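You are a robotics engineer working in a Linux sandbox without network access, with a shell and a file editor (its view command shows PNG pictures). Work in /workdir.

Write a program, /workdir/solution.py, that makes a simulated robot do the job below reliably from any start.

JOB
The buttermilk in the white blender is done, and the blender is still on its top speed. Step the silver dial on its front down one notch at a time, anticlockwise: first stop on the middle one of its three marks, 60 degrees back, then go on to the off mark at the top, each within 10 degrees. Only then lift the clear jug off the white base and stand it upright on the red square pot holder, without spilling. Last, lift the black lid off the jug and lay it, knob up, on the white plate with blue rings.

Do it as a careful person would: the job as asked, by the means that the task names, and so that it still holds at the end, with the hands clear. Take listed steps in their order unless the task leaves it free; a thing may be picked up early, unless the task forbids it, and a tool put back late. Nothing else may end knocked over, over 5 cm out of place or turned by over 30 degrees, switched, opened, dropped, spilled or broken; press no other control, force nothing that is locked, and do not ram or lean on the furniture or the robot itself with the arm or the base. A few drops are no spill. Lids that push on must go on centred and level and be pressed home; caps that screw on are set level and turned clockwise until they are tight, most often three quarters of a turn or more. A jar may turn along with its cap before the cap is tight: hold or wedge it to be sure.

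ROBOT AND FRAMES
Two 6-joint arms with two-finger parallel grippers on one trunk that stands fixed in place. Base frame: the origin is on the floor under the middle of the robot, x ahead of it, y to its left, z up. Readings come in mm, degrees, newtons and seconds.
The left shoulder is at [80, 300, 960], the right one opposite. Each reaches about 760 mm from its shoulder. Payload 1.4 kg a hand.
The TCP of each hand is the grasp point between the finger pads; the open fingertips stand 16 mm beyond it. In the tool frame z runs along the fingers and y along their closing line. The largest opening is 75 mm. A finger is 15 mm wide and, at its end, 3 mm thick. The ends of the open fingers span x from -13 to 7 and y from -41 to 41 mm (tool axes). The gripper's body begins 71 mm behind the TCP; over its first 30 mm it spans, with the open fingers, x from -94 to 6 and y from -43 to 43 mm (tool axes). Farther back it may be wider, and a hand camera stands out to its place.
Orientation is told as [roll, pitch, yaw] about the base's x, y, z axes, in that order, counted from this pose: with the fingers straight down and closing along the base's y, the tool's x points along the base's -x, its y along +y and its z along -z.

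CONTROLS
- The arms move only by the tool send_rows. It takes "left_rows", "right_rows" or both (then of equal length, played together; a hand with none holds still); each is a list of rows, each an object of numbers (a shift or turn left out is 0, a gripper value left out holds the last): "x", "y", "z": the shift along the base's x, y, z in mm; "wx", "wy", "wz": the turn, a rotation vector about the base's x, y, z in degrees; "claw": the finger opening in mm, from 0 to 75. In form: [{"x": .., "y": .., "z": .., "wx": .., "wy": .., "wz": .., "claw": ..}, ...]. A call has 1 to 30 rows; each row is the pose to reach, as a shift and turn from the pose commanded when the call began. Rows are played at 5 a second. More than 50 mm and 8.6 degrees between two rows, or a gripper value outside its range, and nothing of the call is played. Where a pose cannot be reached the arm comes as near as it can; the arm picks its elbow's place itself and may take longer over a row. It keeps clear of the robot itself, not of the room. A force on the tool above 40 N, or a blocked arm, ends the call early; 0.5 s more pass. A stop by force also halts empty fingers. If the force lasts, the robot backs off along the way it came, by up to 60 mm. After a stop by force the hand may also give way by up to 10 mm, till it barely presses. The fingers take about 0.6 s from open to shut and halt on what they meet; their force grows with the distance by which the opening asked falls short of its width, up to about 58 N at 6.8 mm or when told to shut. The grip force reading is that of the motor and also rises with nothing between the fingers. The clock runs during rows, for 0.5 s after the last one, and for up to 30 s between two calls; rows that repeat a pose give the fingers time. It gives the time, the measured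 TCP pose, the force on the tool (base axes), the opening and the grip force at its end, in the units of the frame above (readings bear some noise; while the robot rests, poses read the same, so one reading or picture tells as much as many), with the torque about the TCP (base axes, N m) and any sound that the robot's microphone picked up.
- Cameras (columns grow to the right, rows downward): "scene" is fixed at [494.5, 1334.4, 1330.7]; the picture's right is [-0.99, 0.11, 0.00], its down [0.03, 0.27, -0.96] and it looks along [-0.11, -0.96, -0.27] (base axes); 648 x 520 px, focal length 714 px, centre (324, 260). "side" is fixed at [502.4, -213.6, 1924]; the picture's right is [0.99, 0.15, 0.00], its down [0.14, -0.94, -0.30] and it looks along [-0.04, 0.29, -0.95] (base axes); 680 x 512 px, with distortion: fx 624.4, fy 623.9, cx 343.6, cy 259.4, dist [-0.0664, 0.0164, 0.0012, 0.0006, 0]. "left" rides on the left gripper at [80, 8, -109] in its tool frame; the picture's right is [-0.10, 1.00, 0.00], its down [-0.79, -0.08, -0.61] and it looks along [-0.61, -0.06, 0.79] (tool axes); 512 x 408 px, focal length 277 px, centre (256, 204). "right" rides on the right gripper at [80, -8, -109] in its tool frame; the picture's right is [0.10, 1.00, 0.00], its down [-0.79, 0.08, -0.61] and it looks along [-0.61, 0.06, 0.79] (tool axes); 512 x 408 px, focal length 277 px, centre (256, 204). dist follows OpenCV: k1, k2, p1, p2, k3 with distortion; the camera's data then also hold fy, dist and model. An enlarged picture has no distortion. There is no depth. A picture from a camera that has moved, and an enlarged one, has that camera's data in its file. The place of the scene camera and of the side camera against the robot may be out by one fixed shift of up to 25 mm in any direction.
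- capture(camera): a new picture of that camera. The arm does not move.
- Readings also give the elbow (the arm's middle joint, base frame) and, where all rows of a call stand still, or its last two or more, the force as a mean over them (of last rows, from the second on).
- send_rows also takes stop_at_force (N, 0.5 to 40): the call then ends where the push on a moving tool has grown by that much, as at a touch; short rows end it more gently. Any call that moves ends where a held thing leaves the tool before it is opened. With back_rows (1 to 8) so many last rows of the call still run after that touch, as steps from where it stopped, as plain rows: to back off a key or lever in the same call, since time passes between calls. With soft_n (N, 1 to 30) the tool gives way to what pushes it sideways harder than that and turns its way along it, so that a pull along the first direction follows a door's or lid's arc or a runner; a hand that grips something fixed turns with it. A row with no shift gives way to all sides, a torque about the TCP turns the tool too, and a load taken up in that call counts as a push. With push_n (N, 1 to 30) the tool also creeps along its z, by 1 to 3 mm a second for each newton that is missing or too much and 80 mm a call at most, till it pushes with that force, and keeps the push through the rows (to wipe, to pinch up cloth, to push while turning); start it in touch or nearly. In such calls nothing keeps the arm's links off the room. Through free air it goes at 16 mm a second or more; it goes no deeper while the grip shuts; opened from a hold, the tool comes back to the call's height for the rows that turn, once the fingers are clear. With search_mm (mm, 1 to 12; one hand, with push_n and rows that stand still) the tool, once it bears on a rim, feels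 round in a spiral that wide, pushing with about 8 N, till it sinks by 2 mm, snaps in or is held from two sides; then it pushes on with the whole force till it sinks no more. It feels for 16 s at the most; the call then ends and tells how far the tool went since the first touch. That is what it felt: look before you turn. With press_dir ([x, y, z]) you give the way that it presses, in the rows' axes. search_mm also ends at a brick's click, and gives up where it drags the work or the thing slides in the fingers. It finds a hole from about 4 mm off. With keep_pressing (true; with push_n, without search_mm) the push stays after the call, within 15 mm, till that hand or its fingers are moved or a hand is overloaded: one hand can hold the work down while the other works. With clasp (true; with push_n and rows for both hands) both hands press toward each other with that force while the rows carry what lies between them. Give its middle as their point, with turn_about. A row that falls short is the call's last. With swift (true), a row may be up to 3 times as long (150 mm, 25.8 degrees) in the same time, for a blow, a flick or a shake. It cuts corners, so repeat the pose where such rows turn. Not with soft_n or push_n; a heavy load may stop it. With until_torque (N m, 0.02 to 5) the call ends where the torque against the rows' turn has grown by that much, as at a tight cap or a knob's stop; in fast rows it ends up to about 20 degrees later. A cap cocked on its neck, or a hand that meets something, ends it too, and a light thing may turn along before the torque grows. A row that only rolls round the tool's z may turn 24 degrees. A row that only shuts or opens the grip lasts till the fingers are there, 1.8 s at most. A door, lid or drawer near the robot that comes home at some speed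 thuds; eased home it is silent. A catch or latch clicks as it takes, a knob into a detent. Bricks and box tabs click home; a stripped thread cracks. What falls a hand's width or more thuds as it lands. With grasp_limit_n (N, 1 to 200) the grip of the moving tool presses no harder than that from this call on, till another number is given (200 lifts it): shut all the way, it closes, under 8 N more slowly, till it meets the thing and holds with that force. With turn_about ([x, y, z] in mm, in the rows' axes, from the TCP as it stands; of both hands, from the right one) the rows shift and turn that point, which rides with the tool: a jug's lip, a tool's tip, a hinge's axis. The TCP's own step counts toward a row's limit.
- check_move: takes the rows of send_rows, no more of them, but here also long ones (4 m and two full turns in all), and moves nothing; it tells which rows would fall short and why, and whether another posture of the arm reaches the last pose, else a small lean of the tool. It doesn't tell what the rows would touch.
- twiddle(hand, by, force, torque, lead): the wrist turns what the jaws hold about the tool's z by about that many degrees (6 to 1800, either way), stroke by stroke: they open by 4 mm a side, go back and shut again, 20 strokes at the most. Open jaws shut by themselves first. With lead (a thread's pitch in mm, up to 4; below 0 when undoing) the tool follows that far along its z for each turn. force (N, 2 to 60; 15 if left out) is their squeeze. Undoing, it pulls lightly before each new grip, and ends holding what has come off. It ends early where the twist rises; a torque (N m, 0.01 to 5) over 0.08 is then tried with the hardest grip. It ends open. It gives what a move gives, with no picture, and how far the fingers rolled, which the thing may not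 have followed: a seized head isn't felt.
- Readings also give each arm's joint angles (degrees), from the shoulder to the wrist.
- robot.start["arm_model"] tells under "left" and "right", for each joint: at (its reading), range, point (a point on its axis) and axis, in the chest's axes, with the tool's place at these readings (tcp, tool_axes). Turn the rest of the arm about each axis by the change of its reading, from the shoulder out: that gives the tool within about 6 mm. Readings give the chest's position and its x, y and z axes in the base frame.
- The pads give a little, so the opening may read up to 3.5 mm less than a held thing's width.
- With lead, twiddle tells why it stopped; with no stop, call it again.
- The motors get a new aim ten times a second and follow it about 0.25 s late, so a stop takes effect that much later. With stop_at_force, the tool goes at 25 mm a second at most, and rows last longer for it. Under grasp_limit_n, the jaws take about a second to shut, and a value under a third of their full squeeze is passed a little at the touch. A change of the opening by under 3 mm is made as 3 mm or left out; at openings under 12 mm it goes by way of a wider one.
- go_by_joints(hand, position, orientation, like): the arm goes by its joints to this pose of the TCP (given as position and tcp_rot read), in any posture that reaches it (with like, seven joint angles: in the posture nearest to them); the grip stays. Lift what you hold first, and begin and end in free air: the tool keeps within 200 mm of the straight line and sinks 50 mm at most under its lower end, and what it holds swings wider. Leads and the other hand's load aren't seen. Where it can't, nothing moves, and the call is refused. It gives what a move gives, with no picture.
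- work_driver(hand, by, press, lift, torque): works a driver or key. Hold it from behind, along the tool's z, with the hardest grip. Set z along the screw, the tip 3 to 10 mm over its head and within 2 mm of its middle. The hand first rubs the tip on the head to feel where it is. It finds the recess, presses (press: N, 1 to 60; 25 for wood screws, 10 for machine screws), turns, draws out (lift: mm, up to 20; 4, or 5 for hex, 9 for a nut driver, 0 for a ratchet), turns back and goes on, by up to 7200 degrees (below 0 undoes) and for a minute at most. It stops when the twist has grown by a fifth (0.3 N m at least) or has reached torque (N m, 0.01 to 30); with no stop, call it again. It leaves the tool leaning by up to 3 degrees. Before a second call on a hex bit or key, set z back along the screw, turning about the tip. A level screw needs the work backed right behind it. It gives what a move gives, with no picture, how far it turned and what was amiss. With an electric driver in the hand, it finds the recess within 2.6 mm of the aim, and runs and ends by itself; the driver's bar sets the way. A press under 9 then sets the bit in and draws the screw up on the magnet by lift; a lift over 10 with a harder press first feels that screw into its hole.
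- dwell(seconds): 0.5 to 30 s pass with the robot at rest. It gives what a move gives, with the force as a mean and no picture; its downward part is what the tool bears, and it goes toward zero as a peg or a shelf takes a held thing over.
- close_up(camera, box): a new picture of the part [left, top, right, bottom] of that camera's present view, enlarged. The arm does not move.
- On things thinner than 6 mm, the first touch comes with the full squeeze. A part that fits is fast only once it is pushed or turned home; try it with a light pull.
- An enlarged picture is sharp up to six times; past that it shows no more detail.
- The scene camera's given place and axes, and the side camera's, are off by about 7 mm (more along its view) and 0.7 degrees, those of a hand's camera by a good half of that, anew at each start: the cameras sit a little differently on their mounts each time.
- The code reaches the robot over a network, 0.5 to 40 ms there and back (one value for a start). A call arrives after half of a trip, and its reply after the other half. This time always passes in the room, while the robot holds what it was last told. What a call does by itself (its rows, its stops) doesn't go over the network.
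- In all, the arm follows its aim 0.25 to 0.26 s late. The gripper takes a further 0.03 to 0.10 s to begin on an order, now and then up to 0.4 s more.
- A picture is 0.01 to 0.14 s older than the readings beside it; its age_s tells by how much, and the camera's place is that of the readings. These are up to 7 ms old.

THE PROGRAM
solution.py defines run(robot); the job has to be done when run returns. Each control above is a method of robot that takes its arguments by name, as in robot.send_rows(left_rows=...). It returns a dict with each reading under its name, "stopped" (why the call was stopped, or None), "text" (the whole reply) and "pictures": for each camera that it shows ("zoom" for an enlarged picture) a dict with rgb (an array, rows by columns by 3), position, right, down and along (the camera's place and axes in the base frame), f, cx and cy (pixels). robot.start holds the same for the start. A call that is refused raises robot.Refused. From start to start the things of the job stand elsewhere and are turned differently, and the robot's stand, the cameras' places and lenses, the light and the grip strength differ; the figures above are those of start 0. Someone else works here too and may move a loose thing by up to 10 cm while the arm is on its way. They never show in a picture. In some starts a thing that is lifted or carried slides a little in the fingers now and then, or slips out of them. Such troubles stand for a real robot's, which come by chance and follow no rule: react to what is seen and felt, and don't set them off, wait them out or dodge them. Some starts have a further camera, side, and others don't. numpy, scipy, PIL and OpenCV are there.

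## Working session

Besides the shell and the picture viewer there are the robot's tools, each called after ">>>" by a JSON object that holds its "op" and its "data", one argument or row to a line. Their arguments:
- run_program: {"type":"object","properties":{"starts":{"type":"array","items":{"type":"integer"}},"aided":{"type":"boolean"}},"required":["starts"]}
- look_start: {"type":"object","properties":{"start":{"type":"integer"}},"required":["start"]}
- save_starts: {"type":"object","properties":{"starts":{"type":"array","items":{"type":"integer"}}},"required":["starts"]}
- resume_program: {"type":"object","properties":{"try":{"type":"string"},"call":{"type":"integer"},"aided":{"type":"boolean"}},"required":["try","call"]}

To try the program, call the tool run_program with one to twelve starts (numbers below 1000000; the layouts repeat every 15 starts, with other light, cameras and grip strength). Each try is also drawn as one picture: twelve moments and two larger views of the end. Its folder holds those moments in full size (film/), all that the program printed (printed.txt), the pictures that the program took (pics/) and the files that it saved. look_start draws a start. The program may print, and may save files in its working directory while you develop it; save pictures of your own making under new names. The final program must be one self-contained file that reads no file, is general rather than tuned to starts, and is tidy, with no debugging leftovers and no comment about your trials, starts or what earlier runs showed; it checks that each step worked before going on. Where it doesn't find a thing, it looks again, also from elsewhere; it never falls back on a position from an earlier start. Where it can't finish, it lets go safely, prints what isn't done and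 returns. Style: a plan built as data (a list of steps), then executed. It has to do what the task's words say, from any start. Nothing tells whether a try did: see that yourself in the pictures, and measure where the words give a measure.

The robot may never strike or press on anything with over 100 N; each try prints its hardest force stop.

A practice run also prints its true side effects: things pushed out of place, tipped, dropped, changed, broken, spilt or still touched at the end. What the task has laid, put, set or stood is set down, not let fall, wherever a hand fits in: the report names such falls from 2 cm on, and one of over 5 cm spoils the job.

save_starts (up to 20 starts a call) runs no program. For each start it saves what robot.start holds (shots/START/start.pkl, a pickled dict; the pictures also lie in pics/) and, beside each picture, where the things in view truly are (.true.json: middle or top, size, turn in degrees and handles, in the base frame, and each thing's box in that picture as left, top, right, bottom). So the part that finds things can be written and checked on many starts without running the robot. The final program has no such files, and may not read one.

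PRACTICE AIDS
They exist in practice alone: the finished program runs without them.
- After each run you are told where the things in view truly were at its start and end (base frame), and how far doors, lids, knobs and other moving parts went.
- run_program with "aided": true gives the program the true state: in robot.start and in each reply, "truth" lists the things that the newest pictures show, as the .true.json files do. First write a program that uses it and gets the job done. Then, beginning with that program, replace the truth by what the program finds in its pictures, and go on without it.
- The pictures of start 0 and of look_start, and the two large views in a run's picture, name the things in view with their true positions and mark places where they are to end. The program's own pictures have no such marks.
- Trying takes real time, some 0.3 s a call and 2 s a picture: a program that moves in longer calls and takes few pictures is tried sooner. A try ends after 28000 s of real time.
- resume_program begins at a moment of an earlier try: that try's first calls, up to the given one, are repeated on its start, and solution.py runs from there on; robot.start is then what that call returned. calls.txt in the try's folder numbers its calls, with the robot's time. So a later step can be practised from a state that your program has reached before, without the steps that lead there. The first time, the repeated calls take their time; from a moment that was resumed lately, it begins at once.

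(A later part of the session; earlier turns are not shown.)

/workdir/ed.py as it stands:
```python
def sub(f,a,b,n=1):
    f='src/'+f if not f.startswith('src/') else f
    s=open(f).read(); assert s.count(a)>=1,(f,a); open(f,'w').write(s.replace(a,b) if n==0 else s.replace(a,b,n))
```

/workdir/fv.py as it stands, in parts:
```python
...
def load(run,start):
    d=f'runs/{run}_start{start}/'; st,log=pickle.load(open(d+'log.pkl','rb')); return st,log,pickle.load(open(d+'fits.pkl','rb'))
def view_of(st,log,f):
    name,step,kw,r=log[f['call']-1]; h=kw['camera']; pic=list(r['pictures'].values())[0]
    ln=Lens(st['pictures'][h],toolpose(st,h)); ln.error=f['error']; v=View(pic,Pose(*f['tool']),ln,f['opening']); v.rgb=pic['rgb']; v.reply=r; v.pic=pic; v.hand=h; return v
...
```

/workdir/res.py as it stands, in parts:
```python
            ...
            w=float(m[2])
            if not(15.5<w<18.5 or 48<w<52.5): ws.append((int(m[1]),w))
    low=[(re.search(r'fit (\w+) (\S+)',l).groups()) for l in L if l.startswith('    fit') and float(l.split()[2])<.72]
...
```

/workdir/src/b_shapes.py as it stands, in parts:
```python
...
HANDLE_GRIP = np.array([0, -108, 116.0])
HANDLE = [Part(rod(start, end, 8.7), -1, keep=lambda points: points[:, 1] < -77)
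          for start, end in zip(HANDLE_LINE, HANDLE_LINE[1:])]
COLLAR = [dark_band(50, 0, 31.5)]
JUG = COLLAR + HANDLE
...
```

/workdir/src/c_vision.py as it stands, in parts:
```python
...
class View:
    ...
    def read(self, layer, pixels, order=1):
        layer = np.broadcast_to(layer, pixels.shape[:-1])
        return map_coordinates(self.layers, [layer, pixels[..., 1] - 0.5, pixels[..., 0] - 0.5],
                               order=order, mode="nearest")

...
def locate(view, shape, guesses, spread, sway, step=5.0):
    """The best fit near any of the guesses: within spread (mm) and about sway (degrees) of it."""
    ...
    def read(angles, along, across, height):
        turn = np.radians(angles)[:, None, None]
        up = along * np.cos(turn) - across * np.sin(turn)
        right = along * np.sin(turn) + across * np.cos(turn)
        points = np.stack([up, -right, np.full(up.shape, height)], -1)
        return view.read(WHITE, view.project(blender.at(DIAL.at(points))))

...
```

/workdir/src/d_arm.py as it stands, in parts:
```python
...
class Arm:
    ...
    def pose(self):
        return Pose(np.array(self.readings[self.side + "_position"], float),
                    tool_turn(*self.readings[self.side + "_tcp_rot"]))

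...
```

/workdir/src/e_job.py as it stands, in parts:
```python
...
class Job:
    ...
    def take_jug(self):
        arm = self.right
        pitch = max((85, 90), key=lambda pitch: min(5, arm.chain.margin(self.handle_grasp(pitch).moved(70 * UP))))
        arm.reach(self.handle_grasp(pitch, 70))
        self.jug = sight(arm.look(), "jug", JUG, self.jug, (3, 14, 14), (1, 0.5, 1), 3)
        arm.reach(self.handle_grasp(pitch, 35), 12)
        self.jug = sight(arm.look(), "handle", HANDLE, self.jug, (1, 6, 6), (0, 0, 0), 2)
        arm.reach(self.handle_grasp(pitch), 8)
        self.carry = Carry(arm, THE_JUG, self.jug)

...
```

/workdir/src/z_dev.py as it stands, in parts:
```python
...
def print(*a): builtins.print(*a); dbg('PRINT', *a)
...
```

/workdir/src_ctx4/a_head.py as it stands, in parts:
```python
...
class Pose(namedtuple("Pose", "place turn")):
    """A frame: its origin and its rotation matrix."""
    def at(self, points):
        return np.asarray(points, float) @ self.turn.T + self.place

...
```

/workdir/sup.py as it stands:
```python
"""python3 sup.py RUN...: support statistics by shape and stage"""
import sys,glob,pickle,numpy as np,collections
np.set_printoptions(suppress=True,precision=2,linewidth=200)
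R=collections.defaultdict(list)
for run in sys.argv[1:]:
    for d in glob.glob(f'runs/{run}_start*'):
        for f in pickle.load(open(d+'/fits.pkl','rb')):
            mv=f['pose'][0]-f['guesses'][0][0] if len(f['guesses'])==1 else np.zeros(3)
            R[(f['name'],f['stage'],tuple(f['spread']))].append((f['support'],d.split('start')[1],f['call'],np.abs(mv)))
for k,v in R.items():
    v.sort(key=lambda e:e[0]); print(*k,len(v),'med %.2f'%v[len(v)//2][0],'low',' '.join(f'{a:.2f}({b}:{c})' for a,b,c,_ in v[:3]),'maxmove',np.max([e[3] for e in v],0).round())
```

View /workdir/v/a.png

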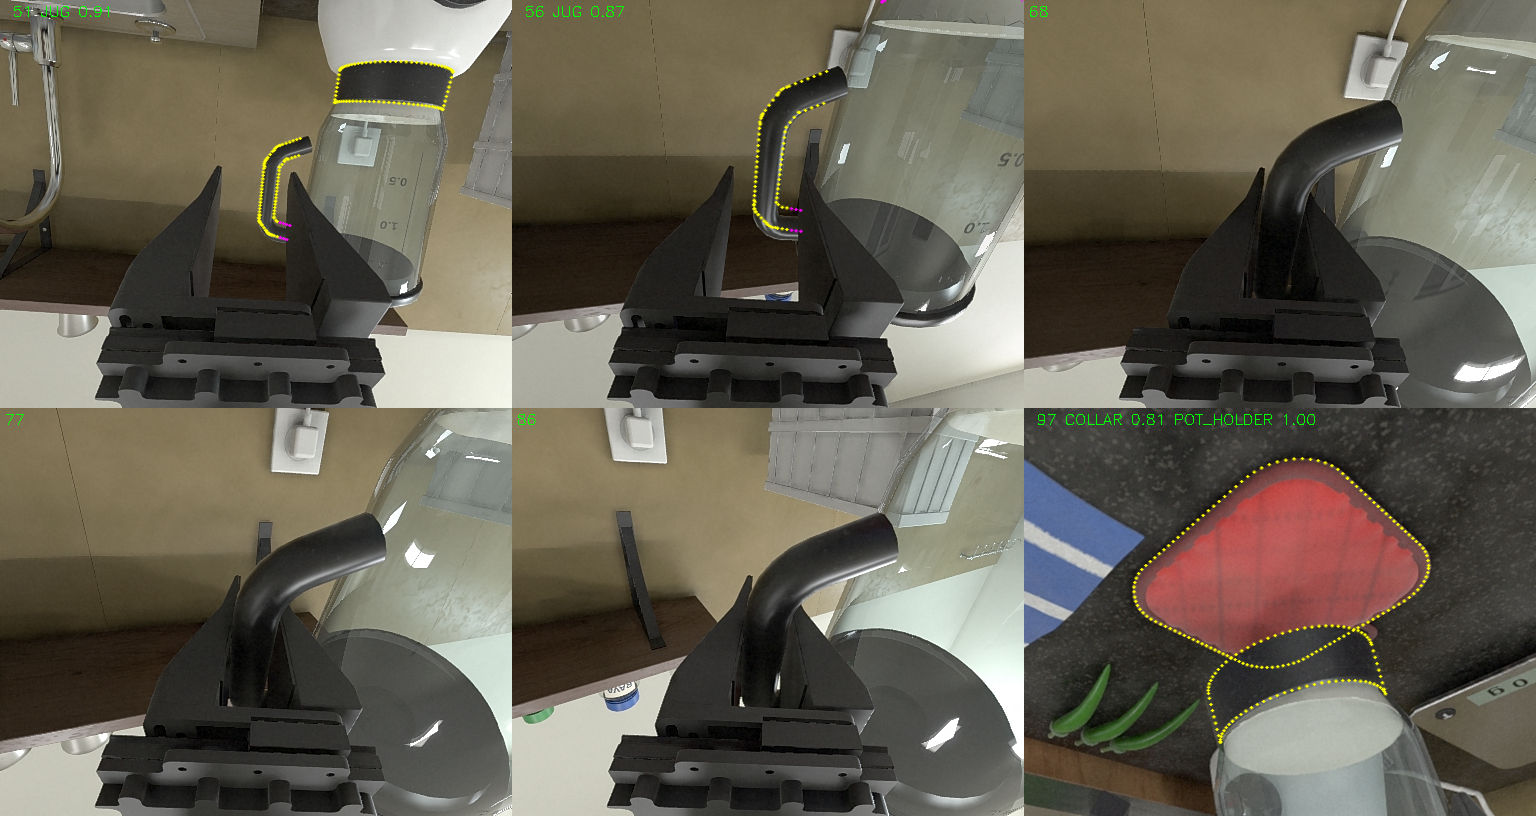

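```bash
cd /workdir; cat > t2.py <<'E'
from fv import *
import glob
np.set_printoptions(suppress=True,precision=1,linewidth=200)
LOWH=[p._replace(keep=lambda q:(q[:,1]<-77)&(q[:,2]<145)) for p in HANDLE[:3]]
R={}
for d in sorted(glob.glob('runs/02[34]_*')):
    run,s=d[5:].split('_start'); st,log,fits=load(run,s)
    fl=[f for f in fits if f['name'] in('HANDLE','JUG','HANDLED_JUG')][:3]; o=[run,s]
    for k,H in (('full',HANDLE),('low',LOWH)):
        g=[Pose(*x) for x in fl[0]['guesses']]; ps=[]
        for f,sh,sp,sw,step in zip(fl,(COLLAR+HANDLE,H,H),((40,40,40),(4,14,14),(3,6,6)),((2,2,10),(1,.5,0),(0,0,0)),(4,3,2)):
            r=locate(view_of(st,log,f),sh,g,sp,sw,step); g=[r.pose]; ps.append(r)
        P=[r.pose.at(HANDLE_GRIP) for r in ps]
        o+=['|',k,*['%.2f'%r.support for r in ps],P[1]-P[0],P[2]-P[1]]
    print(*o)
E
python3 t2.py
```

```text
023 22 | full 0.93 0.84 0.87 [ 2.   2.8 -1.8] [-0.5  0.4 -0.6] | low 0.93 1.00 1.00 [-2.5  2.1 -2.7] [-0.2  0.3 -0.8]
023 24 | full 0.93 0.87 0.84 [4.7 3.5 3.5] [-1.3 -3.2  0.2] | low 0.93 0.99 1.00 [-1.1  2.7  2.7] [ 0.6 -2.9  0.2]
023 25 | full 0.93 0.85 0.82 [ 3.5 -2.4 -1.6] [-0.4 -2.5 -1.3] | low 0.93 1.00 1.00 [-1.3 -3.2 -2.5] [ 0.5 -2.4 -1.5]
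023 26 | full 0.93 0.89 0.84 [ 3.9 -2.  -1.6] [-1.   0.6 -2.3] | low 0.93 1.00 1.00 [-1.6 -2.7 -2.5] [ 0.2  0.7 -2.4]
023 27 | full 0.92 0.87 0.84 [ 4.  -2.1  0. ] [-0.1 -0.3 -1.2] | low 0.92 1.00 1.00 [-1.  -2.8 -0.7] [ 0.3 -1.7 -0.6]
023 28 | full 0.93 0.85 0.86 [ 1.6  0.6 -3. ] [-1.4  1.9 -1.8] | low 0.93 1.00 1.00 [-3.2 -0.  -3.9] [-0.3  1.9 -2. ]
023 29 | full 0.89 0.89 0.77 [8.  1.6 1.8] [0.1 0.7 2. ] | low 0.89 1.00 0.94 [-0.2  0.1  0.7] [0.5 0.6 1. ]
023 30 | full 0.90 0.82 0.84 [ 2.1 -3.1 -1.1] [-1.5 -1.2 -1.7] | low 0.90 1.00 1.00 [-2.4 -3.9 -2.1] [-0.4 -1.1 -1.8]
023 31 | full 0.95 0.86 0.86 [ 0.6  5.6 -5.6] [-0.7 -0.2 -2.4] | low 0.95 1.00 1.00 [-3.2  5.2 -6.3] [-0.5 -0.  -2.7]
023 33 | full 0.91 0.91 0.83 [5.  1.5 1.6] [-1.4  0.5  1.5] | low 0.91 1.00 1.00 [-1.2  0.5  0.8] [0.3 0.6 1.4]
024 25 | full 0.93 0.85 0.82 [ 4.6 -2.9 -0.8] [-0.4 -1.6 -2. ] | low 0.93 0.99 1.00 [-0.6 -3.7 -2. ] [ 1.  -1.6 -2. ]
024 31 | full 0.91 0.90 0.92 [-3.8  8.8 -2.3] [-2.1  3.3 -1.8] | low 0.91 0.99 1.00 [ 0.5  9.9 -2.3] [-2.2  2.7 -0.7]
024 35 | full 0.93 0.83 0.82 [5.5 0.9 1.2] [1.1 1.  0.8] | low 0.93 1.00 1.00 [0.3 0.1 0.6] [0.4 0.3 1.3]
024 36 | full 0.94 0.90 0.83 [ 3.6 -0.  -3.8] [-0.3 -3.9 -2.4] | low 0.94 1.00 1.00 [-0.2 -0.4 -4.5] [ 0.8 -3.8 -2.5]
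024 37 | full 0.92 0.85 0.86 [ 0.8  1.8 -0.4] [-1.   0.5 -0.6] | low 0.92 1.00 1.00 [-2.9  1.3 -1. ] [-0.6  0.5 -0.8]
024 38 | full 0.93 0.78 0.78 [6.7 4.1 2.4] [0.1 1.8 2.6] | low 0.93 0.94 0.94 [-1.   2.3  1.2] [0.3 1.8 2.2]
```

```bash
cd /workdir; python3 - <<'E'
from ed import sub
sub('b_shapes.py','''COLLAR = [dark''','''HANDLE_BEND = [part._replace(keep=lambda points: (points[:, 1] < -77) & (points[:, 2] < 145)) for part in HANDLE[:3]]
COLLAR = [dark''')
sub('e_job.py','''"jug", JUG, self.jug, (3, 14, 14), (1, 0.5, 1), 3)''','''"handle", HANDLE_BEND, self.jug, (4, 18, 18), (1, 0.5, 0), 3)''')
sub('e_job.py','''"handle", HANDLE, self.jug, (1, 6, 6), (0, 0, 0), 2)''','''"handle", HANDLE_BEND, self.jug, (3, 8, 8), (0, 0, 0), 2)''')
s=open('res.py').read().replace('15.5<w<18.5','14.5<w<18.5'); open('res.py','w').write(s)
E
./build.sh dev
```

```text
1080 solution.py
```

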